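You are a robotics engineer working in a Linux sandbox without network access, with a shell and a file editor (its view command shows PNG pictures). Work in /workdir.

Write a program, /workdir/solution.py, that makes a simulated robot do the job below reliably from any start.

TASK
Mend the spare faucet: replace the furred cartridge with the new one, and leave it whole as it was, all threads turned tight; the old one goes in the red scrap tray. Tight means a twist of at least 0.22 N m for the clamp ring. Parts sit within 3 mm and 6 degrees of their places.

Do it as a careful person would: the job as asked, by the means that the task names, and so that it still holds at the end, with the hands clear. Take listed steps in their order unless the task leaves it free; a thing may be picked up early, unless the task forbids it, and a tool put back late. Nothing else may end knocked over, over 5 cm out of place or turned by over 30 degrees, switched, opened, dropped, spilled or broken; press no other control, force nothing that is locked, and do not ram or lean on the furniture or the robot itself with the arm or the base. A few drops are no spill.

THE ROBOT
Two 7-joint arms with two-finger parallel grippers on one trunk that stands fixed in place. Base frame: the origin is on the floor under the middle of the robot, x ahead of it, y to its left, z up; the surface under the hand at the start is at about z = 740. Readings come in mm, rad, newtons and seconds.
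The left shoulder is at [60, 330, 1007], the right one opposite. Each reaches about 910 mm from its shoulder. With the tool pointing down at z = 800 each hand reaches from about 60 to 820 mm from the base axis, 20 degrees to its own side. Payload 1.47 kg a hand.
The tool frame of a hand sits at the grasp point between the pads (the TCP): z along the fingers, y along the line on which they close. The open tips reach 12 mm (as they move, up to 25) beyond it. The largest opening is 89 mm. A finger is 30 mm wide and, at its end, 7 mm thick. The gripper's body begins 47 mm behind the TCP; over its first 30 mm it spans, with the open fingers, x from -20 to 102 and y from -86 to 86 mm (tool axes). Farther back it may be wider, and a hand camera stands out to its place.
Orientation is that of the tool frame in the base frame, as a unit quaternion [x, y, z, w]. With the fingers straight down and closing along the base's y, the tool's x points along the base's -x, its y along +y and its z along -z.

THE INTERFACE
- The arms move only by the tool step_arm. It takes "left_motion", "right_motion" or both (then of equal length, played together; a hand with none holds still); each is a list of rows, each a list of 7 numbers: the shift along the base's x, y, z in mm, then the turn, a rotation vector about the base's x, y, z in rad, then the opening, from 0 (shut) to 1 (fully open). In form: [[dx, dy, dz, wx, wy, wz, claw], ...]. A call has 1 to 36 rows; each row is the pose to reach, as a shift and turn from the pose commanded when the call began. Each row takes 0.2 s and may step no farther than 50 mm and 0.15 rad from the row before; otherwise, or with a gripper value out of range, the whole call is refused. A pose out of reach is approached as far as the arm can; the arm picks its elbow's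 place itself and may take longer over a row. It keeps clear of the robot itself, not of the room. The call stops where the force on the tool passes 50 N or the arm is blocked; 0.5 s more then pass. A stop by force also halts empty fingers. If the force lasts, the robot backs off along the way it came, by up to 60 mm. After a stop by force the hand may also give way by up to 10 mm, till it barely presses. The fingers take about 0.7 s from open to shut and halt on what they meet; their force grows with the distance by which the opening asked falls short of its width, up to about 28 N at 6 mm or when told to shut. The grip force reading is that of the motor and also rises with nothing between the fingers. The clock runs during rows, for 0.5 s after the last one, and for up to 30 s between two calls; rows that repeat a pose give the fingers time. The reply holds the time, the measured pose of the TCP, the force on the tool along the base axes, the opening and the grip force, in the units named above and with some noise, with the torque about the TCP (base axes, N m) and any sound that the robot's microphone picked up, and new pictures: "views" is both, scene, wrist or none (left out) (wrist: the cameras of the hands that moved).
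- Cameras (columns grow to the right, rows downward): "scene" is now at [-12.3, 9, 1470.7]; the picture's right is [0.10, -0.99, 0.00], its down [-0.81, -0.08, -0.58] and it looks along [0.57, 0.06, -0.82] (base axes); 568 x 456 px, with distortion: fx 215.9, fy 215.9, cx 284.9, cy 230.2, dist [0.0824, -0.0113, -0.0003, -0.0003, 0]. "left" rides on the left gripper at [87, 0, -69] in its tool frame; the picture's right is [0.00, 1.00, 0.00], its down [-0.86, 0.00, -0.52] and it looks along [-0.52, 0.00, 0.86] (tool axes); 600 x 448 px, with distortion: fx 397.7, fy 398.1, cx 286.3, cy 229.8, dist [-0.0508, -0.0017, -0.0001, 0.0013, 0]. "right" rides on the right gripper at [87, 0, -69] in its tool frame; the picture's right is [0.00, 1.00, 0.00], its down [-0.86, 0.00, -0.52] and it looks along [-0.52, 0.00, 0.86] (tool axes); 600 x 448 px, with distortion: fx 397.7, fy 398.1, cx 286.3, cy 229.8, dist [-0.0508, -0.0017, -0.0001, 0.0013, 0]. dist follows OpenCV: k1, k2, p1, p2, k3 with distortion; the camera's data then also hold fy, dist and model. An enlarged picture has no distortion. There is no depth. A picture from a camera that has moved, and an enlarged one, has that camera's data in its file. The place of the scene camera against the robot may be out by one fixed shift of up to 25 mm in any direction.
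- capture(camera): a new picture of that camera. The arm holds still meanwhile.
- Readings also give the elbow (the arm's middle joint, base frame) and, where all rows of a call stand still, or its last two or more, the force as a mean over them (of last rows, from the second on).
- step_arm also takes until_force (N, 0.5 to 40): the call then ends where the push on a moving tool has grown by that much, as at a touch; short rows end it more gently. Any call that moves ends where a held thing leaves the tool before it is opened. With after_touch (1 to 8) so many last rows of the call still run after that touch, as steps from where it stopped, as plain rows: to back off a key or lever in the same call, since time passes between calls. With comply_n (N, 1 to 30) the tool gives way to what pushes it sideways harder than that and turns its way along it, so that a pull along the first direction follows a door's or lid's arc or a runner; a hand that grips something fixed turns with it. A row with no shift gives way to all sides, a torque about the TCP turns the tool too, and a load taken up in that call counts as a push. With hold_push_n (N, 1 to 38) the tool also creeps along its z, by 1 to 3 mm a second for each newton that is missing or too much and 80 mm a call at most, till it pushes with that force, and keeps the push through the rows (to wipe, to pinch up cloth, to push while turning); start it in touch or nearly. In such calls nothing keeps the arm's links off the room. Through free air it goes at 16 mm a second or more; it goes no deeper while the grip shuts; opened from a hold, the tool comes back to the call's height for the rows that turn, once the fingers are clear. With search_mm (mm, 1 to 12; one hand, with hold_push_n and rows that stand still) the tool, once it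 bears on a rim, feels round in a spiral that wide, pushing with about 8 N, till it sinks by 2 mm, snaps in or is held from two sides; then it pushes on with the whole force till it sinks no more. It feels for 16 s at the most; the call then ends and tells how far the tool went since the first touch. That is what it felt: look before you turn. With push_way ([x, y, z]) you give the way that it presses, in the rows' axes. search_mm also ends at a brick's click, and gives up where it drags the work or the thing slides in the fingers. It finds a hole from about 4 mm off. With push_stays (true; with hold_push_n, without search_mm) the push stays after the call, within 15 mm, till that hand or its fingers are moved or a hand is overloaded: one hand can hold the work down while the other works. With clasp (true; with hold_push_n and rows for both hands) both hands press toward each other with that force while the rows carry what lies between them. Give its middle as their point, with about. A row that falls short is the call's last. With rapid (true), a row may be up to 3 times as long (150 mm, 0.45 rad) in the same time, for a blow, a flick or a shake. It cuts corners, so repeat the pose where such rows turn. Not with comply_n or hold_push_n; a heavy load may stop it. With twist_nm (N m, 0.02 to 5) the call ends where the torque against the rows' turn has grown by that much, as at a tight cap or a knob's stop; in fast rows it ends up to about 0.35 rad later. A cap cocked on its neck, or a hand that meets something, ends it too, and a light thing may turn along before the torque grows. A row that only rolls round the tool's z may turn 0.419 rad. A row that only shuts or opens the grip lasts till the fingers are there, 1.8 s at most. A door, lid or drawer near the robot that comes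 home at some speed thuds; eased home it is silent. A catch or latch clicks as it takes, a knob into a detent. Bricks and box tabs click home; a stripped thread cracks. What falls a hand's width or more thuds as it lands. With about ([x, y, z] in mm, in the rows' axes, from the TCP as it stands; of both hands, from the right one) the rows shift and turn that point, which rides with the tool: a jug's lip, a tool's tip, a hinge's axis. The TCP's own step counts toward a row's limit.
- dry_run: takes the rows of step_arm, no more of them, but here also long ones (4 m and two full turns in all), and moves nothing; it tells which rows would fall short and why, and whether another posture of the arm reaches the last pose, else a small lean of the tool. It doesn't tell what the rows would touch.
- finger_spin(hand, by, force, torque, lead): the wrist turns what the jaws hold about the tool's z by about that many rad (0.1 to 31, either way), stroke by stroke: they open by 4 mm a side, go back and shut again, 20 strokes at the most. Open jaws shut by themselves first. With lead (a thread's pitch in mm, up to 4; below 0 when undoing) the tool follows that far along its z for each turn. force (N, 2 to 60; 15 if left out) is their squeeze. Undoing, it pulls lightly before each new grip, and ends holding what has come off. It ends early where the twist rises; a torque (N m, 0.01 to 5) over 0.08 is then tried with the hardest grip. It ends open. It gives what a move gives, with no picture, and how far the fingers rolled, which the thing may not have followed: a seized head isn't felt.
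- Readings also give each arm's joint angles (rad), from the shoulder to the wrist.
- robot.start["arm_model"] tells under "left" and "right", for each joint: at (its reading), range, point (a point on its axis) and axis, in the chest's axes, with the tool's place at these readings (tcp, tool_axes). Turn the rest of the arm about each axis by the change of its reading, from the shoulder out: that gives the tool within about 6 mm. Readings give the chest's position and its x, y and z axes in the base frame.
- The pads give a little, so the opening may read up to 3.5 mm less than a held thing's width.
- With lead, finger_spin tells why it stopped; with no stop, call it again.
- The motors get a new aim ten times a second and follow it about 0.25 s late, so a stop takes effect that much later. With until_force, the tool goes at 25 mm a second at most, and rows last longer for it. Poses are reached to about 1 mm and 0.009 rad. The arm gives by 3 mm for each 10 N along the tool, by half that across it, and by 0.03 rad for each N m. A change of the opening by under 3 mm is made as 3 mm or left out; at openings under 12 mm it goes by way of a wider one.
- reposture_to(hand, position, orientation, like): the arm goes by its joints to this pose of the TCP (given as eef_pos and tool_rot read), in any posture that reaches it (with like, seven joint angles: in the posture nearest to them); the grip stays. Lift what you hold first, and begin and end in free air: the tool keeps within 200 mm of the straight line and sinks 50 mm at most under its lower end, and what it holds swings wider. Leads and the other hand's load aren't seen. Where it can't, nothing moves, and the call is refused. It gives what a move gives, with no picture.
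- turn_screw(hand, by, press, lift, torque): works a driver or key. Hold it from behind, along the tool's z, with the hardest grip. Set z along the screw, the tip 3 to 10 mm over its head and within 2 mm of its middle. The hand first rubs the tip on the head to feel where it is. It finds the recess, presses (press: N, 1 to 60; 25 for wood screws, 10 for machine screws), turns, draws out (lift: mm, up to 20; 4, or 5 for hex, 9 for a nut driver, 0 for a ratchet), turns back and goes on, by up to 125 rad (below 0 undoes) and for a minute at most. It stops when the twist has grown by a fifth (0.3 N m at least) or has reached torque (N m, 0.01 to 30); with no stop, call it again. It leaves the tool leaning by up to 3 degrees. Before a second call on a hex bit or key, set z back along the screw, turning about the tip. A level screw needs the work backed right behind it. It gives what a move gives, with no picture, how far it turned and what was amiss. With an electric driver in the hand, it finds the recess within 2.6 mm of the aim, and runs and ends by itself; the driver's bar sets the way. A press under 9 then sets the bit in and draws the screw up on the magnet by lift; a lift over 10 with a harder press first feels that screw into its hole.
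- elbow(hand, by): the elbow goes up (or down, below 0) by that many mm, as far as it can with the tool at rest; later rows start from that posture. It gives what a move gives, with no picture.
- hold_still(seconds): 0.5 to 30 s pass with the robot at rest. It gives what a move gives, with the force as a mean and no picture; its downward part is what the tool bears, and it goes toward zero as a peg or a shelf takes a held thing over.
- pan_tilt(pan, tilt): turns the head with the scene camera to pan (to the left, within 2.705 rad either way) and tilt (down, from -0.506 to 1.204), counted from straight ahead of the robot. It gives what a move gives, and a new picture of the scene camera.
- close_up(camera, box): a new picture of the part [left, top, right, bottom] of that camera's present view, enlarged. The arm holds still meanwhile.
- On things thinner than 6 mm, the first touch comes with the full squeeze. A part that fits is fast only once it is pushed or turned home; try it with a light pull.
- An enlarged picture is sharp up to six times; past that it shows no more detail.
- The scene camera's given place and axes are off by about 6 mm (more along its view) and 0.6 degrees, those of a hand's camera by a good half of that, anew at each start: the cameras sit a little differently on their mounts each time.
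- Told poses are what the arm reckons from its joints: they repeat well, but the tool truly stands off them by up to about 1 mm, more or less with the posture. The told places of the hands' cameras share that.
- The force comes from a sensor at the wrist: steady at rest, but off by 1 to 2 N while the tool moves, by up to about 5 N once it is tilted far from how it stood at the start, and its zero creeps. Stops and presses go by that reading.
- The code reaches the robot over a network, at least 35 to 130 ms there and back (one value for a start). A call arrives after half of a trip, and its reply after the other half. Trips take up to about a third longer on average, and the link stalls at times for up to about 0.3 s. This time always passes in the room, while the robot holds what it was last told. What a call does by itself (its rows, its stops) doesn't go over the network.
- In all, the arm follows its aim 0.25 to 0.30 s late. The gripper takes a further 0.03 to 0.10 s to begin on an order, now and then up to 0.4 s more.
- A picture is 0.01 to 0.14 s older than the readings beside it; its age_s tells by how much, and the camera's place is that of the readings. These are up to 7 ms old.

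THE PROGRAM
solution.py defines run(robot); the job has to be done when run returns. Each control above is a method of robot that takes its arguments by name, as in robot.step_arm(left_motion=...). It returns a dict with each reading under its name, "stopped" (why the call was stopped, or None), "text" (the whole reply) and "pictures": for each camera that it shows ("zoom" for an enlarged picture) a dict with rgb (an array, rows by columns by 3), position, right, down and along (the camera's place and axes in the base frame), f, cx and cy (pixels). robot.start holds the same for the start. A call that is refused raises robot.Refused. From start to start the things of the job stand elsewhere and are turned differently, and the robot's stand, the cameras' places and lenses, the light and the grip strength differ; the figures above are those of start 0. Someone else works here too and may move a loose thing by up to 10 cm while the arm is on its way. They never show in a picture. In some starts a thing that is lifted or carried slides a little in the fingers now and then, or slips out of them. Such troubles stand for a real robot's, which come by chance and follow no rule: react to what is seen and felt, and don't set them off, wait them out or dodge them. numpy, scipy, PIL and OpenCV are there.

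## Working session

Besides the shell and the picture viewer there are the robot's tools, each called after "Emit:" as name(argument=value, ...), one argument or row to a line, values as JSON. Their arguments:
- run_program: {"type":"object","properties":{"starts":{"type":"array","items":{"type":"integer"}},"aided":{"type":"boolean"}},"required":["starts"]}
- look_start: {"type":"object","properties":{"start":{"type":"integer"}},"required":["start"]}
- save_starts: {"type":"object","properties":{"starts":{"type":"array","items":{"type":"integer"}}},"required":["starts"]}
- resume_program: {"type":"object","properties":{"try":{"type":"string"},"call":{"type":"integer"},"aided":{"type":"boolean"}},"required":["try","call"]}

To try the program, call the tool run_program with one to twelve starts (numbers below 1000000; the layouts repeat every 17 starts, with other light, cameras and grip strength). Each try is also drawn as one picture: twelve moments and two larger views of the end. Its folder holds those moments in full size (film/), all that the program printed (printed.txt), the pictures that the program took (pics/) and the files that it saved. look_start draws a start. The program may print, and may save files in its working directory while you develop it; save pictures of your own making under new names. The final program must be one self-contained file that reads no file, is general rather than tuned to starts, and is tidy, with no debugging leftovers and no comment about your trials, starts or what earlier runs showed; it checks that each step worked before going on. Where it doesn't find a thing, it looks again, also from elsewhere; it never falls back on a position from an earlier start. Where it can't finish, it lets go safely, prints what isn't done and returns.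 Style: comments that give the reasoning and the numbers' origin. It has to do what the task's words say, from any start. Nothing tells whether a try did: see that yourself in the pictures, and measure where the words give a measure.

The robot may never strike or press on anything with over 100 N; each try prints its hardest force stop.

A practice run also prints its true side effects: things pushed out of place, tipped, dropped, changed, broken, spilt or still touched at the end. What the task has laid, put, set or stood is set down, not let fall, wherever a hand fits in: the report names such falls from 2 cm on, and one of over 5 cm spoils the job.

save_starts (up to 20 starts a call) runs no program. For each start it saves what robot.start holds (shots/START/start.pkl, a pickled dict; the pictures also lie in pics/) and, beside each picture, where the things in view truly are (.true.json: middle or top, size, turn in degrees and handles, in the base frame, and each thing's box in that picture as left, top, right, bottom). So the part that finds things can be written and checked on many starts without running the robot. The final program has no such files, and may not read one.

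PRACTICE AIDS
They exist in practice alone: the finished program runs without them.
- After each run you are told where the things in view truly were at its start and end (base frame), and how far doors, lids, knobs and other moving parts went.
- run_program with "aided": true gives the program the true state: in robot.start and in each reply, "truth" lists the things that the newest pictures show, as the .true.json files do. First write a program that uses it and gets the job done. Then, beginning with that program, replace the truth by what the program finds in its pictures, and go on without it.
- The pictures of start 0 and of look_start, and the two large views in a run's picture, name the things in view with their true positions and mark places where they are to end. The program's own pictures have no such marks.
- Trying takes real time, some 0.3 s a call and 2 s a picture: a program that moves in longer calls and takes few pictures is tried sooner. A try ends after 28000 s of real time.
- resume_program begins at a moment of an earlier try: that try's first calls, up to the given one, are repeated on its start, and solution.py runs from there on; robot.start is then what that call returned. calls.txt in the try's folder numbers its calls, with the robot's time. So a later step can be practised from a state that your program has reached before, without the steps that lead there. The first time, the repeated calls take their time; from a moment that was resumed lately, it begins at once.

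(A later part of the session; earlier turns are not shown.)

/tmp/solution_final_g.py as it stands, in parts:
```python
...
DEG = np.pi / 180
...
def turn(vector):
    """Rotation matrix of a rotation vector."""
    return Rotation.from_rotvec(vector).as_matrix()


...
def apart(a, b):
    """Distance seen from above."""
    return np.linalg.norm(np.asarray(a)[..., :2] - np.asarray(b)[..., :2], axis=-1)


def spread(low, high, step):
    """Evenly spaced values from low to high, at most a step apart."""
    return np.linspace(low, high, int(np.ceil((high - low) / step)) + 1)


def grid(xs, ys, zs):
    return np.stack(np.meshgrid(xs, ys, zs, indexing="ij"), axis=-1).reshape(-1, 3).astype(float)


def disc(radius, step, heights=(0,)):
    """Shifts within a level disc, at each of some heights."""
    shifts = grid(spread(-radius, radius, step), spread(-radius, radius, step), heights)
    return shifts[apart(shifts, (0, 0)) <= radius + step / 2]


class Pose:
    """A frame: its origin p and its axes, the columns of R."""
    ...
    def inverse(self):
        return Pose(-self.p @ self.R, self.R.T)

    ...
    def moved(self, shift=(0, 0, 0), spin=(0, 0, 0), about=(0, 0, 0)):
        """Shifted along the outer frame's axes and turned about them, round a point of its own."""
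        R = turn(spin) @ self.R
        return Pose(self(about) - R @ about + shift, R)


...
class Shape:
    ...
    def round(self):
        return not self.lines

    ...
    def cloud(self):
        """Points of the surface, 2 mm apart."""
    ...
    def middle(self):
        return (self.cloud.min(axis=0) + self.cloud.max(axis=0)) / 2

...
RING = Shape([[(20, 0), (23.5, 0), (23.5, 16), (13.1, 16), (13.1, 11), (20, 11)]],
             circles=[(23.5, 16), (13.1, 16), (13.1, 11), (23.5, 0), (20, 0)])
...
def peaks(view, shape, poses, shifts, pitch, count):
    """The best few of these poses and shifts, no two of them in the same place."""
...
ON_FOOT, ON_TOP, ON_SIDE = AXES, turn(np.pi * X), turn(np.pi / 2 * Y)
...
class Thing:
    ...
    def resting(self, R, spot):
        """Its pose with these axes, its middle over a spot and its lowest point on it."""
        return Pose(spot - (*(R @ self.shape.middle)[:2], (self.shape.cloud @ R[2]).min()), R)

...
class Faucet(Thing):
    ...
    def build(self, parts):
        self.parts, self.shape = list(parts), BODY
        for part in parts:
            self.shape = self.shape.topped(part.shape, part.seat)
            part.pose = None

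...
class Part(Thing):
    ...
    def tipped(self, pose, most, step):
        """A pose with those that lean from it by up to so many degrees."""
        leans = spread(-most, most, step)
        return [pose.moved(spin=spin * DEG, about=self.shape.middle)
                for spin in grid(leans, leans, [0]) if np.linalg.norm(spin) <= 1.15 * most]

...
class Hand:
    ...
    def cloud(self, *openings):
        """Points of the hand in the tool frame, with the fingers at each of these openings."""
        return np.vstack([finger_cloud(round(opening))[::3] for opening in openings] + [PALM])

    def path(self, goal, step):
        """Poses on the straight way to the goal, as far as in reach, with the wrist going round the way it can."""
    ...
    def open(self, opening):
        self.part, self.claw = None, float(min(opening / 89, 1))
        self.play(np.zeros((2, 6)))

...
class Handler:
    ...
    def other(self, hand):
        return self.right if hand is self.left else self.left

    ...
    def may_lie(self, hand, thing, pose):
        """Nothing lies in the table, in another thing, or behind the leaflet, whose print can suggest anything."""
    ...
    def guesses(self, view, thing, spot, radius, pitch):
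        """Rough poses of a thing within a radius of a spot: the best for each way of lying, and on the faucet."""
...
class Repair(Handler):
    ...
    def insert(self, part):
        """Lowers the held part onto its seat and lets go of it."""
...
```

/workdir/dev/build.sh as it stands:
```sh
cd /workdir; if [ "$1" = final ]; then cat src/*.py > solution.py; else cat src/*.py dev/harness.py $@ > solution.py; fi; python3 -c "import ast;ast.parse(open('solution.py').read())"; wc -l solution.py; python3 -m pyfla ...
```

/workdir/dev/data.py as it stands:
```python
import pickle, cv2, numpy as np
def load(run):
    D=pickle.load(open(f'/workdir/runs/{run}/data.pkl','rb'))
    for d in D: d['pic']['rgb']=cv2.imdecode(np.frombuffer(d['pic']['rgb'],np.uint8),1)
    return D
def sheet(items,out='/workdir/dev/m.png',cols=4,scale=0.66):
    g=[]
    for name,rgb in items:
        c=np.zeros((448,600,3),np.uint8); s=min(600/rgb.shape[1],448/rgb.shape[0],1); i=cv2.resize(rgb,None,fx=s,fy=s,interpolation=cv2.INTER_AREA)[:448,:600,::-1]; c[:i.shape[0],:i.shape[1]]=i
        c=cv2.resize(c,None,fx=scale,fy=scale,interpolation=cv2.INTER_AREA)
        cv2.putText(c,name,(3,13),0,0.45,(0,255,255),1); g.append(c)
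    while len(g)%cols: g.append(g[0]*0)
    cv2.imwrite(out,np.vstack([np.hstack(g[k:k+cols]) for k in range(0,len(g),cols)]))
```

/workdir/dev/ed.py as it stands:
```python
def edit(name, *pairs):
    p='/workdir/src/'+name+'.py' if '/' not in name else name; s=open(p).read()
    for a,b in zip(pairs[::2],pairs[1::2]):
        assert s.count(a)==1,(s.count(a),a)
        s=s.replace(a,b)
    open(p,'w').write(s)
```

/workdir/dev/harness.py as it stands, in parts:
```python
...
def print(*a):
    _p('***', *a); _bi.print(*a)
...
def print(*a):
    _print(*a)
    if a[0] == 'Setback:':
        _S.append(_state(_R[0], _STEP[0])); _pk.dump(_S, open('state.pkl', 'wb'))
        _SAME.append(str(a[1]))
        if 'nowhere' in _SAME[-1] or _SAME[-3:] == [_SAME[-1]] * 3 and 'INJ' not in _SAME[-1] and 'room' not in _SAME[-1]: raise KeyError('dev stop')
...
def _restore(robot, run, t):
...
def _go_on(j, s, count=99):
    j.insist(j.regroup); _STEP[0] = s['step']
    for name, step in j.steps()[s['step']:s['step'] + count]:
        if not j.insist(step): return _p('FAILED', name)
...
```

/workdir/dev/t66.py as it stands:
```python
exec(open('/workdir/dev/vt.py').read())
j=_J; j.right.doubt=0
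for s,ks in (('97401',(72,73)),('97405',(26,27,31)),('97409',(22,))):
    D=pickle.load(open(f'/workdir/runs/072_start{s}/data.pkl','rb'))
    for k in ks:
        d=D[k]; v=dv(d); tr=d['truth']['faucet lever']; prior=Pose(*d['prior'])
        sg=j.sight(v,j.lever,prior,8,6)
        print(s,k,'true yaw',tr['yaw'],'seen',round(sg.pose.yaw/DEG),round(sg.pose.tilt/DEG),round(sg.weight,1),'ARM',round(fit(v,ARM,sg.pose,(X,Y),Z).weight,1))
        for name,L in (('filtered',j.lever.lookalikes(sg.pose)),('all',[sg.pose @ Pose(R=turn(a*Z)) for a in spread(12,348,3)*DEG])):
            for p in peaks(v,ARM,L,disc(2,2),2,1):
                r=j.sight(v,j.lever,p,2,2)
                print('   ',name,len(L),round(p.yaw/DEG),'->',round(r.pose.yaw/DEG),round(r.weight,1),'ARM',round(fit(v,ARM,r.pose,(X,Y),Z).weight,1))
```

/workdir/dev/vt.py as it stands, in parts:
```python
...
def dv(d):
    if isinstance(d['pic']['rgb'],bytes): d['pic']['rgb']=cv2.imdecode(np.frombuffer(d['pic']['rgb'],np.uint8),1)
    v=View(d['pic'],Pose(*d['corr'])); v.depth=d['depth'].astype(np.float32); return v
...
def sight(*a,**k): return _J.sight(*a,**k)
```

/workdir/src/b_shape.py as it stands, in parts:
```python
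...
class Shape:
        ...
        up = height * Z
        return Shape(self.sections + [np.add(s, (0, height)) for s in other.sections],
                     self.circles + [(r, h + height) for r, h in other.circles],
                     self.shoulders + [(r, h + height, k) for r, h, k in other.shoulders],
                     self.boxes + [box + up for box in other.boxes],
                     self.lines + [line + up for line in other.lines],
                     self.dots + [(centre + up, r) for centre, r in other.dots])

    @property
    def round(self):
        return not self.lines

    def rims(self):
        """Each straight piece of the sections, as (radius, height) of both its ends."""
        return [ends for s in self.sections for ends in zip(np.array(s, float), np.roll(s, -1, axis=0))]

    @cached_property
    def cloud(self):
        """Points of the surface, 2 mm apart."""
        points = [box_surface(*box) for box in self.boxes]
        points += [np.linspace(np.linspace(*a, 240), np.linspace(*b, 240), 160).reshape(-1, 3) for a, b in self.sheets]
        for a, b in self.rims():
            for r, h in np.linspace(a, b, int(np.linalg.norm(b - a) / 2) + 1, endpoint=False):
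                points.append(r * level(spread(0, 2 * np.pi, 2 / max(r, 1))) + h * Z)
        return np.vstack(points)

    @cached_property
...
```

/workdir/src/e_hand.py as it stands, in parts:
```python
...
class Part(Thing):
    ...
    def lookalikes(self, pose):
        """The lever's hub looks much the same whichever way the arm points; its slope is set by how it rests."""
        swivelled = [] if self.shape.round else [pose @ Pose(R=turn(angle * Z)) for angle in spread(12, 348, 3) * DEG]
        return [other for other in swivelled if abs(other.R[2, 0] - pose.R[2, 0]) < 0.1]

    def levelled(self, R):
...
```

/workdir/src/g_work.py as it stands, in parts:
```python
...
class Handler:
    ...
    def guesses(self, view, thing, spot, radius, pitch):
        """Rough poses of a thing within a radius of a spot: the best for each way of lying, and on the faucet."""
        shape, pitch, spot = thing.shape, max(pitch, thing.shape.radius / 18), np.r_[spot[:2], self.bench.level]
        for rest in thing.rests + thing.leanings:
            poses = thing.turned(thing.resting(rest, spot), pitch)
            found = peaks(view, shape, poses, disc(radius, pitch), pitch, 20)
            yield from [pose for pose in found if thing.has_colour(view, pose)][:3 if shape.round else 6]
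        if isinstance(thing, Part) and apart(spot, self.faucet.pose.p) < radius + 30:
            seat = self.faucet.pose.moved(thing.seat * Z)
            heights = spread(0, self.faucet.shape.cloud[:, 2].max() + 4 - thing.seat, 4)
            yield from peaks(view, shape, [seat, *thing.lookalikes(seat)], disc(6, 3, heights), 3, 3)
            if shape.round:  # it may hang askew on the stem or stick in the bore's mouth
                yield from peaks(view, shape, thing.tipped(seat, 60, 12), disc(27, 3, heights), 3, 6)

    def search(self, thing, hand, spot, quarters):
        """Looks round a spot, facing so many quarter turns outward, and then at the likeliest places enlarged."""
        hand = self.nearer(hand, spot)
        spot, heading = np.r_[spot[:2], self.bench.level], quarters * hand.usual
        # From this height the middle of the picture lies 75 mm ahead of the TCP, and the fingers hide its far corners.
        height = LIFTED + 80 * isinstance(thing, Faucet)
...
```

View /workdir/dev/m.png

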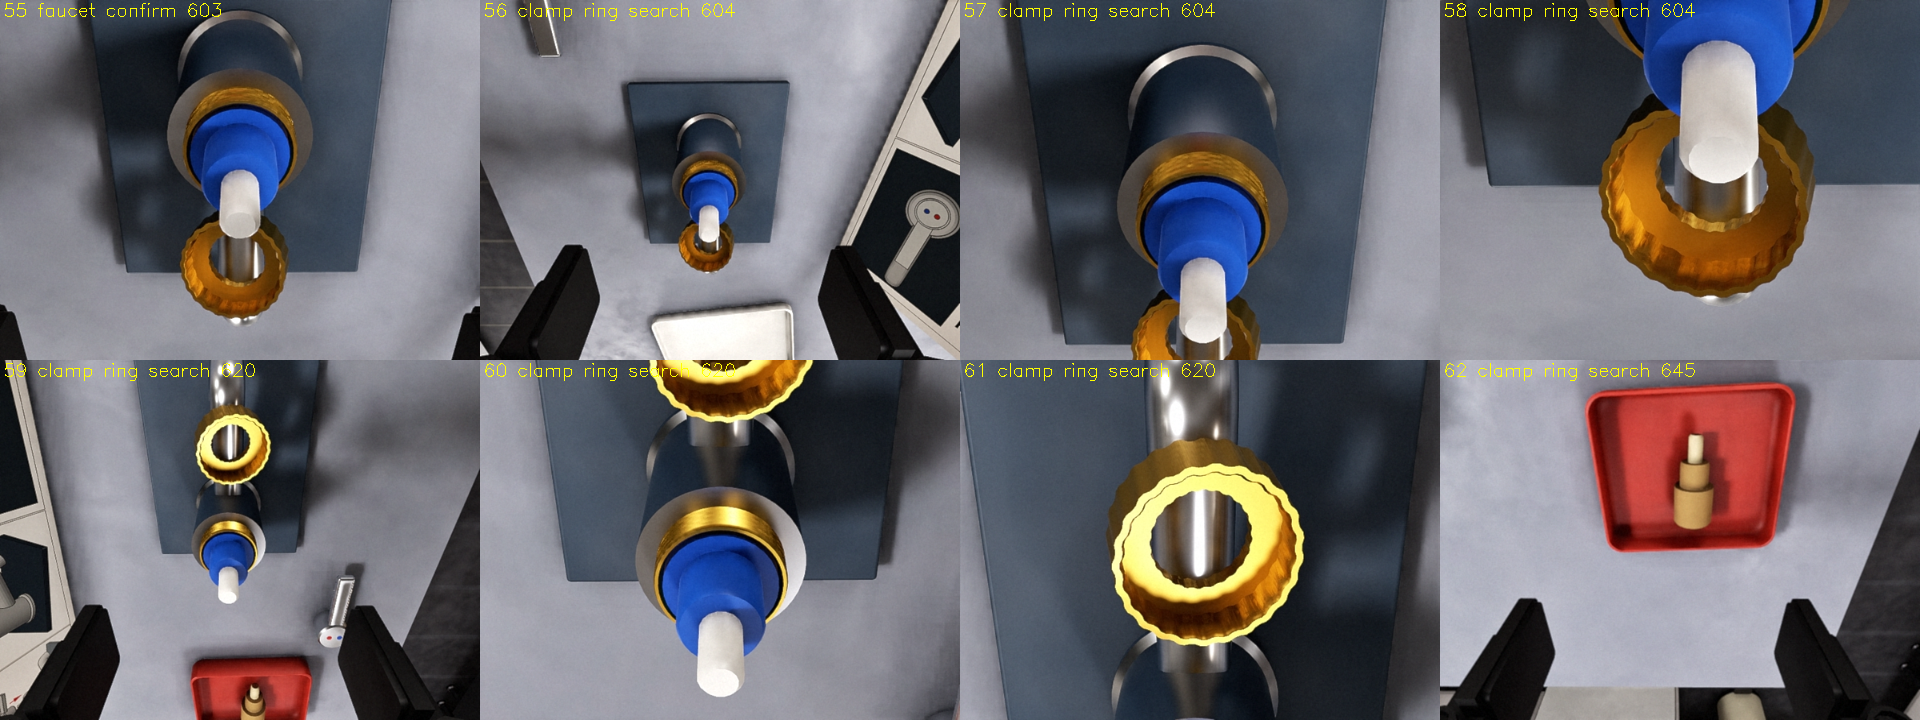

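```bash
cd /workdir && cp -r src /tmp/src_g && python3 - <<'E'
import sys; sys.path.insert(0,'dev'); from ed import edit
edit('e_hand',
'''        """The lever's hub looks much the same whichever way the arm points; its slope is set by how it rests."""
        swivelled = [] if self.shape.round else [pose @ Pose(R=turn(angle * Z)) for angle in spread(12, 348, 3) * DEG]
        return [other for other in swivelled if abs(other.R[2, 0] - pose.R[2, 0]) < 0.1]
''',
'''        """The lever's hub looks much the same whichever way the arm points. On its side, the arm's slope is set."""
        swivelled = [] if self.shape.round else [pose @ Pose(R=turn(angle * Z)) for angle in spread(12, 348, 3) * DEG]
        return [other for other in swivelled if abs(pose.R[2, 2]) > 0.75 or abs(other.R[2, 0] - pose.R[2, 0]) < 0.1]
''',
'''    @property
    def leanings(self):
        if self.shape.round:
            return tuple(''',
'''    @property
    def focus(self):
        """Upside down, the lever is known mostly by its hub, so its arm has to be in sight whichever way it points."""
        if self.shape.round or self.pose.R[2, 2] > -0.75:
            return super().focus
        return self.shape.middle[2] * Z, self.shape.cloud[:, 0].max()

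    @property
    def leanings(self):
        if self.shape.round:
            return tuple(''')
edit('g_work',
'''        if isinstance(thing, Part) and apart(spot, self.faucet.pose.p) < radius + 30:
            seat = self.faucet.pose.moved(thing.seat * Z)
''',
'''        if isinstance(thing, Part) and apart(spot, self.faucet.pose.p) < radius + 30:
            seat = self.faucet.pose.moved(thing.seat * Z)
''',
'''                yield from peaks(view, shape, thing.tipped(seat, 60, 12), disc(27, 3, heights), 3, 6)
''',
'''                yield from peaks(view, shape, thing.tipped(seat, 60, 12), disc(27, 3, heights), 3, 6)
        if ON_TOP in thing.rests and shape.round and apart(spot, self.faucet.pose(PERCH)) < radius + 40:
            poses = [pose for rest in (ON_FOOT, ON_TOP)  # a flat rim can also balance on the spout
                     for pose in thing.tipped(thing.resting(rest, self.faucet.pose(PERCH)), 24, 12)]
            shifts = grid(spread(-36, 36, 3), spread(-9, 9, 3), spread(-12, 12, 6)) @ self.faucet.pose.R.T
            yield from peaks(view, shape, poses, shifts, 3, 3)
''')
E
python3 - <<'E'
import sys; sys.path.insert(0,'/workdir/dev'); from ed import edit
edit('g_work',
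'''        if ON_TOP in thing.rests and shape.round and apart(spot, self.faucet.pose(PERCH)) < radius + 40:
            poses = [pose for rest in (ON_FOOT, ON_TOP)  # a flat rim can also balance on the spout
                     for pose in thing.tipped(thing.resting(rest, self.faucet.pose(PERCH)), 24, 12)]
''','''        if shape.round and apart(spot, self.faucet.pose(PERCH)) < radius + 40:  # or its rim balances on the spout
            poses = [pose for rest in (ON_FOOT, ON_TOP)
                     for pose in thing.tipped(thing.resting(rest, self.faucet.pose(PERCH)), 24, 12)]
''',
'''LIFTED = 205  # height of the TCP over the table at which an empty hand clears the whole faucet
''','''LIFTED = 205  # height of the TCP over the table at which an empty hand clears the whole faucet
PERCH = (80, 0, 66)  # the middle of the spout's sloping back, in the faucet's frame
''')
E
python3 dev/t66.py 2>&1 | grep -v " all" | cut -c1-200 | tail -30
cat > dev/t67.py <<'E'
exec(open('/workdir/dev/vt.py').read())
import time
run='072_start97407'
D=pickle.load(open(f'/workdir/runs/{run}/data.pkl','rb')); S=pickle.load(open(f'/workdir/runs/{run}/state.pkl','rb'))[-1]
j=_J; j.right.doubt=0; j.bench.level=S['level']; j.leaflet.pose=Pose(*S['things']['leaflet'][0]); j.faucet.pose=Pose(*S['things']['faucet'][0]); j.faucet.build([j.new])
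for k in (56,58,59,61):
    d=D[k]; v=dv(d); wide=v.f[0]<700; tr=d['truth']['clamp ring']; t0=time.process_time()
    if wide: seen=[j.sight(v,j.ring,p,4,14) for p in j.guesses(v,j.ring,d['point'],130,4)]
    else: seen=[j.sight(v,j.ring,p,4,12) for p in j.guesses(v,j.ring,d['point'],30,3)]
    seen.sort(key=lambda s:-s.weight)
    print(k,round(v.f[0]),'true',tr['centre'],tr['tilt'],'cpu',round(time.process_time()-t0,1), j.faucet.pose.inverse(tr['centre']))
    for s in seen[:3]: print('   ',s.pose(RING.middle),round(s.pose.tilt/DEG),round(s.quality,2),s.count,round(s.weight,1),j.may_lie(j.right,j.ring,s.pose))
E
python3 dev/t67.py 2>&1 | cut -c1-200 | tail -30
```

```text
97401 72 true yaw 106.0 seen -110 180 7.7 ARM 1.4
    filtered 113 -152 -> -147 8.0 ARM 3.1
97401 73 true yaw 106.0 seen -129 180 7.5 ARM 2.4
    filtered 113 -141 -> -141 8.0 ARM 3.0
97405 26 true yaw 127.0 seen 39 173 7.2 ARM 1.3
    filtered 113 129 -> 129 8.2 ARM 4.2
97405 27 true yaw 127.0 seen 4 173 6.7 ARM 2.5
    filtered 113 127 -> 129 7.9 ARM 3.6
97405 31 true yaw 130.0 seen -40 173 6.5 ARM 1.5
    filtered 113 128 -> 130 9.0 ARM 5.9
97409 22 true yaw 177.0 seen -102 167 9.0 ARM 1.9
    filtered 113 175 -> 177 11.6 ARM 6.6
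56 376 true [603.0, -76.0, 815.0] 163 cpu 5.6 [67.74 -2.71 74.91]
    [602.59 -76.04 814.45] 18 0.57 166 4.8 True
    [602.58 -75.94 814.57] 18 0.57 165 4.7 True
    [604.52   6.9  844.32] 0 0.45 174 3.3 True
58 1454 true [603.0, -76.0, 815.0] 163 cpu 2.5 [67.74 -2.71 74.91]
    [603.01 -74.95 816.69] 162 0.51 236 4.7 True
    [603.01 -75.   816.66] 162 0.5 237 4.7 True
    [603.36 -74.07 816.43] 158 0.46 225 4.0 True
59 376 true [603.0, -76.0, 815.0] 163 cpu 5.5 [67.74 -2.71 74.91]
    [605.27 -23.71 845.17] 0 0.53 177 4.3 True
    [605.27 -23.71 845.17] 0 0.53 177 4.3 True
    [605.27 -23.71 845.17] 0 0.53 177 4.3 True
61 973 true [603.0, -76.0, 815.0] 163 cpu 4.9 [67.74 -2.71 74.91]
    [603.29 -76.28 816.01] 163 0.53 303 5.8 True
    [603.29 -76.28 816.01] 163 0.53 303 5.8 True
    [604.92 -73.78 777.21] 33 0.47 108 2.8 True
```

```bash
cd /workdir && python3 - <<'E'
import sys; sys.path.insert(0,'/workdir/dev'); from ed import edit
edit('g_work',
'''            poses = [pose for rest in (ON_FOOT, ON_TOP)
                     for pose in thing.tipped(thing.resting(rest, self.faucet.pose(PERCH)), 24, 12)]
''','''            poses = [pose for rest in thing.rests
                     for pose in thing.tipped(thing.resting(rest, self.faucet.pose(PERCH)), 24, 12)]
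''')
E
cat > dev/x12.py <<'E'
def experiment(robot):
    t = robot.start['time']
    run = min((('072_start97407', 580.8), ('072_start97401', 843), ('072_start97409', 124)), key=lambda r: abs(r[1] - t))[0]
    j, s = _restore(robot, run, t)
    _go_on(j, s, 1)
E
bash dev/build.sh dev/x12.py; for p in "97407 578 584" "97401 840 846" "97409 121 127"; do set -- $p; echo $1; awk -v a=$2 -v b=$3 '$1 ~ /^[0-9]/ && $2+0>=a && $2+0<=b' runs/072_start$1/calls.txt; done; head -3 runs/072_start97407/calls.txt
```

```text
1797 solution.py
97407
306 579.2 s step_arm
307 580.8 s step_arm
308 583.4 s hold_still
97401
414 841.8 s step_arm
415 843.4 s step_arm
416 846.0 s hold_still
97409
61 121.7 s step_arm
62 122.9 s step_arm
63 124.5 s step_arm
1 3.1 s step_arm
2 6.3 s step_arm
3 7.4 s pan_tilt
```

Emit:
resume_program(
  try="072_start97407",
  call=307,
  aided=true,
)

```text
start 97407: the program ran to its end; ended at 791 s after 104 calls; force stops 0; side effects: none; picture: runs/073_start97407/film.png
truly, at the start (base frame, mm): spare faucet middle [605.0, -43.0, 790.0], turned -89.0 degrees; new cartridge middle [617.0, -303.0, 783.0], turned -81.0 degrees; dome cover middle [605.0, -8.0, 844.0], turned -89.0 degrees; faucet lever middle [605.0, -41.0, 878.0], turned -89.0 degrees; scrap tray top [572.0, 290.0, 744.0], turned -88.0 degrees; red scrap tray middle [572.0, 290.0, 755.0], turned -88.0 degrees
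truly, at the end (base frame, mm): spare faucet middle [605.0, -43.0, 790.0], turned -89.0 degrees; new cartridge middle [605.0, -8.0, 845.0], turned -80.0 degrees; clamp ring middle [605.0, -8.0, 838.0], turned 146.0 degrees; dome cover middle [648.0, -458.0, 755.0], turned -104.0 degrees; faucet lever middle [480.0, 120.0, 754.0], turned -89.0 degrees; furred cartridge middle [568.0, 293.0, 762.0], turned 0.0 degrees; scrap tray top [572.0, 290.0, 744.0], turned -88.0 degrees; faucet leaflet middle [878.0, 38.0, 873.0], turned -96.0 degrees; red scrap tray middle [572.0, 290.0, 755.0], turned -88.0 degrees; white parts tray middle [633.0, -341.0, 747.0], turned -81.0 degrees
```

Emit:
resume_program(
  try="072_start97401",
  call=415,
  aided=true,
)

```text
start 97401: the program ran to its end; ended at 1336 s after 179 calls; force stops 0; side effects: none; picture: runs/074_start97401/film.png
truly, at the start (base frame, mm): spare faucet middle [535.0, 3.0, 790.0], turned -77.0 degrees; new cartridge middle [512.0, -253.0, 783.0], turned -64.0 degrees; dome cover middle [527.0, 37.0, 844.0], turned -77.0 degrees; faucet lever middle [535.0, 5.0, 878.0], turned -77.0 degrees; scrap tray top [535.0, 356.0, 744.0], turned -93.0 degrees; red scrap tray middle [535.0, 356.0, 755.0], turned -93.0 degrees; white parts tray middle [538.0, -284.0, 747.0], turned -64.0 degrees
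truly, at the end (base frame, mm): spare faucet middle [535.0, 3.0, 790.0], turned -77.0 degrees; dome cover middle [527.0, 37.0, 844.0], turned -89.0 degrees; faucet lever middle [535.0, 5.0, 878.0], turned -76.0 degrees; furred cartridge middle [534.0, 353.0, 783.0], turned -110.0 degrees; scrap tray top [535.0, 356.0, 744.0], turned -93.0 degrees; faucet leaflet middle [806.0, 94.0, 873.0], turned -84.0 degrees; white parts tray middle [538.0, -284.0, 747.0], turned -64.0 degrees; red scrap tray middle [535.0, 356.0, 755.0], turned -93.0 degrees
Setback: the lever slipped out of the fingers
```

Emit:
resume_program(
  try="072_start97409",
  call=63,
  aided=true,
)

```text
start 97409: the program ran to its end; ended at 250 s after 39 calls; force stops 0; side effects: none; picture: runs/075_start97409/film.png
truly, at the start (base frame, mm): spare faucet middle [453.0, -99.0, 790.0], turned -104.0 degrees; new cartridge middle [395.0, -355.0, 783.0], turned -84.0 degrees; dome cover middle [461.0, -65.0, 844.0], turned -104.0 degrees; faucet lever middle [453.0, -97.0, 878.0], turned -104.0 degrees; scrap tray top [489.0, 257.0, 744.0], turned -106.0 degrees; red scrap tray middle [489.0, 257.0, 755.0], turned -106.0 degrees
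truly, at the end (base frame, mm): spare faucet middle [453.0, -99.0, 790.0], turned -104.0 degrees; new cartridge middle [395.0, -355.0, 783.0], turned -84.0 degrees; dome cover middle [461.0, -65.0, 844.0], turned -104.0 degrees; faucet lever middle [570.0, -340.0, 754.0], turned 90.0 degrees; furred cartridge middle [461.0, -65.0, 845.0], turned -104.0 degrees; scrap tray top [489.0, 257.0, 744.0], turned -106.0 degrees; white parts tray middle [409.0, -394.0, 747.0], turned -84.0 degrees; faucet leaflet middle [764.0, -18.0, 873.0], turned -105.0 degrees; red scrap tray middle [489.0, 257.0, 755.0], turned -106.0 degrees
```

```bash
cd /workdir; uptime; for r in 073_start97407 074_start97401 075_start97409; do echo == $r; grep -v "measure\|step_arm" runs/$r/log.txt | cut -c1-170 | head -24; done
```

```text
 03:14:11 up 21:11,  0 users,  load average: 0.16, 0.18, 0.13
== 073_start97407
[601] confirm faucet True [605.4  -8.5 740.1] err [ 0.7 -0.5  0.1] tilt 0.0/0 yaw -0.5 q [0.4 0.6 0.1] 0.71/935 cpu 0.4
[603] search clamp ring at [604.4  -8.3] 1 True err [0.2 1.2 1.7] tilt 162.3/163 0.50/235 0.50/235 cpu 5.7
[612] confirm clamp ring True [602.2 -73.8 823.7] err [0.5 0.2 1.1] tilt 162.5/163 q [0.3 0.5 0.1] 0.51/265 cpu 0.2
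[626] grip right clamp ring at [603.3 -75.8 826.9] hd -240 lean 0 w 46.0 spare 22 cpu 0.3
[628] lift clamp ring [603.5 -75.9 847.6] cpu 0.0
[658] hand_over True cpu 1.1
[679] set_down left at [ 470.9 -200.4  796.2] cpu 0.4
[696] confirm clamp ring True [ 471.4 -201.9  740.1] err [ 0.4 -0.9  0.1] tilt 0.0/0 q [0.1 0.1 0.2] 0.66/249 cpu 0.2
[703] grip right clamp ring at [ 471.2 -201.6  764.9] hd -90 lean 0 w 45.6 spare 22 cpu 0.2
[705] lift clamp ring [ 471.2 -200.8  785.2] cpu 0.0
[712] confirm faucet True [604.9  -8.3 740.1] err [ 0.2 -0.3  0.1] tilt 0.0/0 yaw -0.5 q [0.3 0.5 0.3] 0.71/935 cpu 0.4
[724] insert clamp ring off seat [0.1 0.2 4.8] cpu 0.8
[787] tighten wrist -0.579 cpu 0.1
[791] confirm clamp ring True [605.2  -7.3 832. ] err [0.2 0.7 2. ] tilt 0.0/0 q [0.3 0.6 0.3] 0.59/154 cpu 0.2
[791] inspect clamp ring off [-1.   0.3  1.9] tilt 0.0 yaw -0.0 cpu 0.2
[791] END cpu 13.516035356
== 074_start97401
[861] confirm faucet True [528.1  35.9 740.5] err [ 1.  -1.1  0.5] tilt 0.0/0 yaw 0.1 q [0.2 0.5 0.6] 0.72/787 cpu 0.5
[864] search lever at [ 720.7 -310.9] 1 True err [ 4.9 -0.2  0.5] tilt 180.0/180 yaw -8.1 0.83/153 0.83/153 cpu 20.3
[887] confirm lever True [ 741.9 -213.   768.5] err [ 1.2 -1.2  0.5] tilt 180.0/180 yaw -0.7 q [-0.   1.   0.4] 0.74/331 cpu 0.8
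[906] grip right lever at [ 727.4 -158.9  768.7] hd -75 lean 1 w 18.0 spare 22 cpu 0.2
[908] lift lever [ 727.3 -159.1  787.7] cpu 0.0
[945] hand_over True cpu 4.2
[976] set_down left at [421.3 221.6 798.4] cpu 1.5
[994] confirm lever True [421.4 222.8 741. ] err [ 0.3 -0.1  1. ] tilt 0.0/0 yaw 0.0 q [0.7 0.7 0.4] 0.84/465 cpu 1.0
[1004] grip right lever at [421.3 222.7 767.7] hd -92 lean 0 w 37.6 spare 22 cpu 0.1
[1006] lift lever [420.9 222.6 786.8] cpu 0.0
[1009] *** Setback: the lever slipped out of the fingers
[1032] confirm faucet True [527.9  36.8 740.5] err [ 0.9 -0.3  0.5] tilt 0.0/0 yaw 0.2 q [0.5 0.4 0.2] 0.68/795 cpu 0.5
[1034] search lever at [420.1 189.5] 1 False  0.19/433!c0.00 0.24/445!c0.00 0.21/335!c0.00 cpu 37.2
[1077] search lever at [420.1 189.5] -1 True err [ -6.7 -64.8   0.5] tilt 90.0/89 yaw -178.4 0.13/380!c0.00 0.46/324 cpu 35.2
[1126] confirm lever True [442.7 379.7 760.6] err [ 0.8 -0.1  1.6] tilt 90.0/89 yaw 0.0 q [ 0.  -0.6 -0.4] 0.75/312 0.68/435 cpu 1.3
[1146] grip left lever at [427.8 437.8 767.2] hd 263 lean 0 w 8.0 spare 11.0 cpu 0.1
[1148] lift lever [427.5 437.8 788. ] cpu 0.0
[1168] set_down left at [ 421.4 -106.6  796.8] cpu 1.4
[1182] confirm lever True [ 445.  -163.   759.5] err [ 0.8 -1.4  0.5] tilt 90.0/89 yaw 0.5 q [ 0.6  0.  -0.1] 0.57/422 cpu 0.6
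[1194] grip right lever at [ 421.8 -100.1  770.8] hd -90 lean 18 w 8.0 spare 22 cpu 0.2
[1196] lift lever [422.4 -99.9 791.1] cpu 0.0
[1234] hand_over True cpu 4.1
[1257] set_down left at [421.4 223.3 798.7] cpu 1.6
[1273] confirm lever True [421.8 223.5 741. ] err [ 0.5 -0.5  1. ] tilt 0.0/0 yaw -0.1 q [0.7 0.7 0.4] 0.84/438 cpu 1.0
== 075_start97409
[142] confirm faucet True [461.6 -65.3 739.9] err [ 0.3 -0.3 -0.1] tilt 0.0/0 yaw 0.3 q [ 0.7  0.1 -0.1] 0.57/791 cpu 0.4
[145] search lever at [ 471. -137.] 1 True err [-26.6  46.8 120.2] tilt 0.0/167 yaw 170.9 0.40/440 0.40/440 cpu 21.4
[173] confirm lever False   q [ 0.9  0.2 -0.4] 0.30/453!c0.15 0.12/444!c0.15 cpu 1.5
[176] search lever at [ 471. -137.] -1 True err [26.6 30.  -4.1] tilt 166.5/167 yaw -77.3 0.58/392 0.58/392 cpu 24.8
[207] confirm lever True [ 558.4 -110.1  771.8] err [ 0.2 -0.6  0.3] tilt 167.3/167 yaw -0.2 q [ 0.6  0.4 -0.2] 0.80/353 cpu 0.8
[229] grip right lever at [ 506.6 -106.6  782.1] hd -183 lean 18 w 18.0 spare 11.0 cpu 0.1
[230] lift lever [ 507.1 -106.8  802.6] cpu 0.0
[250] set_down right at [ 570.4 -320.6  796.4] cpu 1.5
[250] END cpu 54.630999316
```

```bash
cd /workdir && bash dev/build.sh final; cp solution.py /tmp/solution_final_h.py; md5sum solution.py; awk 'length>120' solution.py | head; diff /tmp/solution_final_g.py solution.py; ps aux --sort=-%cpu | head -5 | cut -c1-160
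```

```text
1653 solution.py
4c4bc4a09e4ee8906a7ab389f98ee26b  solution.py
618a619,625
>     def focus(self):
>         """Upside down, the lever is known mostly by its hub, so its arm has to be in sight whichever way it points."""
>         if self.shape.round or self.pose.R[2, 2] > -0.75:
>             return super().focus
>         return self.shape.middle[2] * Z, self.shape.cloud[:, 0].max()
> 
>     @property
642c649
<         """The lever's hub looks much the same whichever way the arm points; its slope is set by how it rests."""
---
>         """The lever's hub looks much the same whichever way the arm points. On its side, the arm's slope is set."""
644c651
<         return [other for other in swivelled if abs(other.R[2, 0] - pose.R[2, 0]) < 0.1]
---
>         return [other for other in swivelled if abs(pose.R[2, 2]) > 0.75 or abs(other.R[2, 0] - pose.R[2, 0]) < 0.1]
935a943
> PERCH = (80, 0, 66)  # the middle of the spout's sloping back, in the faucet's frame
1109a1118,1122
>         if shape.round and apart(spot, self.faucet.pose(PERCH)) < radius + 40:  # or its rim balances on the spout
>             poses = [pose for rest in thing.rests
>                      for pose in thing.tipped(thing.resting(rest, self.faucet.pose(PERCH)), 24, 12)]
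>             shifts = grid(spread(-36, 36, 3), spread(-9, 9, 3), spread(-12, 12, 6)) @ self.faucet.pose.R.T
>             yield from peaks(view, shape, poses, shifts, 3, 3)
USER       PID %CPU %MEM    VSZ   RSS TTY      STAT START   TIME COMMAND
root         1  0.5  0.3  68376 15400 ?        S<Ll Dec24   6:41 /process_api --firecracker-init --addr 0.0.0.0:2024 --max-ws-buffer-size 32768 --block-local-co
root     17820  0.1  0.0      0     0 ?        I    02:54   0:02 [kdamond.0]
root     17183  0.0  0.0      0     0 ?        I    01:51   0:01 [kworker/0:1-virtio_vsock]
```

Emit:
run_program(
  starts=[98501,98502,98503,98504,98505,98506,98507,98508,98509,98510,98511,98512],
  aided=false,
)

```text
start 98501: the program ran to its end; ended at 639 s after 359 calls; force stops 0; side effects: none; picture: runs/076_start98501/film.png
truly, at the start (base frame, mm): spare faucet middle [584.0, -50.0, 790.0], turned -81.0 degrees; new cartridge middle [574.0, -243.0, 783.0], turned -76.0 degrees; dome cover middle [578.0, -15.0, 844.0], turned -81.0 degrees; faucet lever middle [583.0, -48.0, 878.0], turned -81.0 degrees; scrap tray top [573.0, 314.0, 744.0], turned -83.0 degrees; red scrap tray middle [573.0, 314.0, 755.0], turned -83.0 degrees
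truly, at the end (base frame, mm): spare faucet middle [584.0, -50.0, 790.0], turned -81.0 degrees; new cartridge middle [579.0, -16.0, 845.0], turned -78.0 degrees; dome cover middle [578.0, -15.0, 844.0], turned -77.0 degrees; faucet lever middle [583.0, -48.0, 878.0], turned -82.0 degrees; furred cartridge middle [572.0, 317.0, 783.0], turned -80.0 degrees; scrap tray top [573.0, 314.0, 744.0], turned -83.0 degrees; red scrap tray middle [573.0, 314.0, 755.0], turned -83.0 degrees
Setback: the clamp ring slipped out of the fingers

start 98502: the program ran to its end; ended at 590 s after 333 calls; force stops 0; side effects: none; picture: runs/076_start98502/film.png
truly, at the start (base frame, mm): spare faucet middle [609.0, -63.0, 790.0], turned -83.0 degrees; new cartridge middle [542.0, -270.0, 783.0], turned -98.0 degrees; dome cover middle [604.0, -28.0, 844.0], turned -83.0 degrees; faucet lever middle [608.0, -61.0, 878.0], turned -83.0 degrees; scrap tray top [583.0, 308.0, 744.0], turned -89.0 degrees; white parts tray middle [546.0, -311.0, 747.0], turned -98.0 degrees
truly, at the end (base frame, mm): spare faucet middle [608.0, -62.0, 790.0], turned -82.0 degrees; new cartridge middle [604.0, -28.0, 845.0], turned -98.0 degrees; dome cover middle [604.0, -28.0, 844.0], turned -83.0 degrees; faucet lever middle [608.0, -60.0, 878.0], turned -82.0 degrees; furred cartridge middle [582.0, 308.0, 783.0], turned -83.0 degrees; scrap tray top [583.0, 308.0, 744.0], turned -89.0 degrees; white parts tray middle [546.0, -311.0, 747.0], turned -98.0 degrees

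start 98503: the program ran to its end; ended at 755 s after 413 calls; force stops 0; side effects: none; picture: runs/076_start98503/film.png
truly, at the start (base frame, mm): spare faucet middle [552.0, -102.0, 790.0], turned -93.0 degrees; new cartridge middle [493.0, -356.0, 783.0], turned -78.0 degrees; dome cover middle [554.0, -67.0, 844.0], turned -93.0 degrees; faucet lever middle [553.0, -100.0, 878.0], turned -93.0 degrees; scrap tray top [506.0, 246.0, 744.0], turned -89.0 degrees; red scrap tray middle [506.0, 246.0, 755.0], turned -89.0 degrees
truly, at the end (base frame, mm): spare faucet middle [552.0, -102.0, 790.0], turned -93.0 degrees; dome cover middle [554.0, -67.0, 844.0], turned -118.0 degrees; faucet lever middle [552.0, -100.0, 878.0], turned -93.0 degrees; furred cartridge middle [516.0, 235.0, 783.0], turned -97.0 degrees; scrap tray top [506.0, 246.0, 744.0], turned -89.0 degrees; white parts tray middle [511.0, -394.0, 747.0], turned -78.0 degrees; red scrap tray middle [506.0, 246.0, 755.0], turned -89.0 degrees
Setback: the dome cover slipped out of the fingers
Setback: the clamp ring slipped out of the fingers
Setback: the clamp ring slipped out of the fingers

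start 98504: the program ran to its end; ended at 607 s after 332 calls; force stops 0; side effects: none; picture: runs/076_start98504/film.png
truly, at the start (base frame, mm): spare faucet middle [637.0, -112.0, 790.0], turned -94.0 degrees; new cartridge middle [677.0, -338.0, 783.0], turned -90.0 degrees; dome cover middle [640.0, -77.0, 844.0], turned -94.0 degrees; faucet lever middle [637.0, -110.0, 878.0], turned -94.0 degrees; scrap tray top [682.0, 249.0, 744.0], turned -100.0 degrees
truly, at the end (base frame, mm): spare faucet middle [637.0, -112.0, 790.0], turned -94.0 degrees; new cartridge middle [640.0, -77.0, 845.0], turned -90.0 degrees; dome cover middle [640.0, -77.0, 844.0], turned -94.0 degrees; faucet lever middle [637.0, -110.0, 878.0], turned -95.0 degrees; furred cartridge middle [682.0, 248.0, 783.0], turned -93.0 degrees; scrap tray top [682.0, 249.0, 744.0], turned -100.0 degrees

start 98505: the program ran to its end; ended at 589 s after 339 calls; force stops 0; side effects: none; picture: runs/076_start98505/film.png
truly, at the start (base frame, mm): spare faucet middle [479.0, -39.0, 790.0], turned -95.0 degrees; new cartridge middle [475.0, -272.0, 783.0], turned -101.0 degrees; dome cover middle [482.0, -4.0, 844.0], turned -95.0 degrees; faucet lever middle [479.0, -37.0, 878.0], turned -95.0 degrees; scrap tray top [533.0, 299.0, 744.0], turned -95.0 degrees; white parts tray middle [477.0, -313.0, 747.0], turned -101.0 degrees; red scrap tray middle [533.0, 299.0, 755.0], turned -95.0 degrees
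truly, at the end (base frame, mm): spare faucet middle [479.0, -39.0, 790.0], turned -95.0 degrees; dome cover middle [482.0, -4.0, 844.0], turned -96.0 degrees; faucet lever middle [478.0, -37.0, 878.0], turned -97.0 degrees; furred cartridge middle [534.0, 301.0, 783.0], turned -97.0 degrees; scrap tray top [533.0, 299.0, 744.0], turned -95.0 degrees; white parts tray middle [477.0, -313.0, 747.0], turned -101.0 degrees; red scrap tray middle [533.0, 299.0, 755.0], turned -95.0 degrees

start 98506: the program ran to its end; ended at 640 s after 332 calls; force stops 0; side effects: none; picture: runs/076_start98506/film.png
truly, at the start (base frame, mm): spare faucet middle [535.0, 3.0, 790.0], turned -77.0 degrees; new cartridge middle [512.0, -253.0, 783.0], turned -64.0 degrees; dome cover middle [527.0, 37.0, 844.0], turned -77.0 degrees; faucet lever middle [535.0, 5.0, 878.0], turned -77.0 degrees; scrap tray top [535.0, 355.0, 744.0], turned -93.0 degrees; red scrap tray middle [535.0, 355.0, 755.0], turned -93.0 degrees
truly, at the end (base frame, mm): spare faucet middle [535.0, 3.0, 790.0], turned -77.0 degrees; dome cover middle [527.0, 37.0, 844.0], turned -77.0 degrees; faucet lever middle [535.0, 5.0, 878.0], turned -76.0 degrees; furred cartridge middle [536.0, 358.0, 783.0], turned -78.0 degrees; scrap tray top [535.0, 355.0, 744.0], turned -93.0 degrees; red scrap tray middle [535.0, 355.0, 755.0], turned -93.0 degrees; white parts tray middle [538.0, -284.0, 747.0], turned -64.0 degrees

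start 98507: the program ran to its end; ended at 672 s after 353 calls; force stops 0; side effects: none; picture: runs/076_start98507/film.png
truly, at the start (base frame, mm): spare faucet middle [662.0, -97.0, 790.0], turned -89.0 degrees; new cartridge middle [689.0, -342.0, 783.0], turned -93.0 degrees; dome cover middle [662.0, -62.0, 844.0], turned -89.0 degrees; faucet lever middle [662.0, -95.0, 878.0], turned -89.0 degrees; scrap tray top [630.0, 257.0, 744.0], turned -84.0 degrees
truly, at the end (base frame, mm): spare faucet middle [662.0, -97.0, 790.0], turned -89.0 degrees; new cartridge middle [662.0, -62.0, 845.0], turned -94.0 degrees; dome cover middle [662.0, -62.0, 844.0], turned -70.0 degrees; faucet lever middle [662.0, -95.0, 878.0], turned -89.0 degrees; furred cartridge middle [629.0, 259.0, 783.0], turned -90.0 degrees; scrap tray top [630.0, 257.0, 744.0], turned -84.0 degrees
Setback: the dome cover slipped out of the fingers

start 98508: the program ran to its end; ended at 764 s after 400 calls; force stops 0; side effects: none; picture: runs/076_start98508/film.png
truly, at the start (base frame, mm): spare faucet middle [527.0, -179.0, 790.0], turned -104.0 degrees; new cartridge middle [418.0, -369.0, 783.0], turned -98.0 degrees; dome cover middle [536.0, -145.0, 844.0], turned -104.0 degrees; faucet lever middle [527.0, -177.0, 878.0], turned -104.0 degrees; scrap tray top [532.0, 210.0, 744.0], turned -107.0 degrees; white parts tray middle [423.0, -410.0, 747.0], turned -98.0 degrees; red scrap tray middle [532.0, 210.0, 755.0], turned -107.0 degrees
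truly, at the end (base frame, mm): spare faucet middle [527.0, -178.0, 790.0], turned -104.0 degrees; dome cover middle [535.0, -145.0, 844.0], turned -105.0 degrees; faucet lever middle [527.0, -176.0, 878.0], turned -105.0 degrees; furred cartridge middle [532.0, 212.0, 783.0], turned -104.0 degrees; scrap tray top [532.0, 210.0, 744.0], turned -107.0 degrees; white parts tray middle [423.0, -410.0, 747.0], turned -98.0 degrees
Setback: the lever slipped out of the fingers

start 98509: the program ran to its end; ended at 642 s after 343 calls; force stops 0; side effects: none; picture: runs/076_start98509/film.png
truly, at the start (base frame, mm): spare faucet middle [631.0, -7.0, 790.0], turned -89.0 degrees; new cartridge middle [595.0, -218.0, 783.0], turned -103.0 degrees; dome cover middle [631.0, 28.0, 844.0], turned -89.0 degrees; faucet lever middle [631.0, -5.0, 878.0], turned -89.0 degrees; scrap tray top [620.0, 360.0, 744.0], turned -81.0 degrees; red scrap tray middle [620.0, 360.0, 755.0], turned -81.0 degrees
truly, at the end (base frame, mm): spare faucet middle [631.0, -7.0, 790.0], turned -89.0 degrees; dome cover middle [630.0, 28.0, 844.0], turned -89.0 degrees; faucet lever middle [630.0, -5.0, 878.0], turned -90.0 degrees; furred cartridge middle [619.0, 362.0, 783.0], turned -89.0 degrees; scrap tray top [620.0, 360.0, 744.0], turned -81.0 degrees

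start 98510: the program ran to its end; ended at 606 s after 342 calls; force stops 0; side effects: none; picture: runs/076_start98510/film.png
truly, at the start (base frame, mm): spare faucet middle [616.0, -164.0, 790.0], turned -91.0 degrees; new cartridge middle [609.0, -381.0, 783.0], turned -127.0 degrees; dome cover middle [617.0, -129.0, 844.0], turned -91.0 degrees; faucet lever middle [616.0, -162.0, 878.0], turned -91.0 degrees; scrap tray top [571.0, 192.0, 744.0], turned -89.0 degrees; white parts tray middle [593.0, -419.0, 747.0], turned -127.0 degrees
truly, at the end (base frame, mm): spare faucet middle [616.0, -164.0, 790.0], turned -91.0 degrees; new cartridge middle [617.0, -129.0, 845.0], turned -127.0 degrees; dome cover middle [617.0, -129.0, 844.0], turned -92.0 degrees; faucet lever middle [616.0, -162.0, 878.0], turned -92.0 degrees; furred cartridge middle [572.0, 191.0, 783.0], turned -93.0 degrees; scrap tray top [571.0, 192.0, 744.0], turned -89.0 degrees; white parts tray middle [593.0, -419.0, 747.0], turned -127.0 degrees

start 98511: the program ran to its end; ended at 613 s after 339 calls; force stops 0; side effects: none; picture: runs/076_start98511/film.png
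truly, at the start (base frame, mm): spare faucet middle [677.0, -117.0, 790.0], turned -89.0 degrees; new cartridge middle [567.0, -294.0, 783.0], turned -87.0 degrees; dome cover middle [677.0, -82.0, 844.0], turned -89.0 degrees; faucet lever middle [677.0, -115.0, 878.0], turned -89.0 degrees; scrap tray top [682.0, 264.0, 744.0], turned -90.0 degrees
truly, at the end (base frame, mm): spare faucet middle [677.0, -117.0, 790.0], turned -89.0 degrees; new cartridge middle [677.0, -82.0, 845.0], turned -87.0 degrees; dome cover middle [677.0, -82.0, 844.0], turned -89.0 degrees; faucet lever middle [677.0, -115.0, 878.0], turned -90.0 degrees; furred cartridge middle [681.0, 267.0, 783.0], turned -89.0 degrees; scrap tray top [682.0, 264.0, 744.0], turned -90.0 degrees; white parts tray middle [579.0, -333.0, 747.0], turned -87.0 degrees

start 98512: the program ran to its end; ended at 743 s after 391 calls; force stops 0; side effects: none; picture: runs/076_start98512/film.png
truly, at the start (base frame, mm): spare faucet middle [605.0, -43.0, 790.0], turned -89.0 degrees; new cartridge middle [617.0, -303.0, 783.0], turned -81.0 degrees; dome cover middle [605.0, -8.0, 844.0], turned -89.0 degrees; faucet lever middle [605.0, -41.0, 878.0], turned -89.0 degrees; scrap tray top [572.0, 290.0, 744.0], turned -88.0 degrees; red scrap tray middle [572.0, 290.0, 755.0], turned -88.0 degrees
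truly, at the end (base frame, mm): spare faucet middle [605.0, -43.0, 790.0], turned -89.0 degrees; new cartridge middle [605.0, -8.0, 845.0], turned -80.0 degrees; dome cover middle [605.0, -8.0, 844.0], turned -83.0 degrees; faucet lever middle [606.0, -41.0, 878.0], turned -89.0 degrees; furred cartridge middle [573.0, 289.0, 783.0], turned -145.0 degrees; scrap tray top [572.0, 290.0, 744.0], turned -88.0 degrees
Setback: the clamp ring slipped out of the fingers
Setback: the furred cartridge slipped out of the fingers
```

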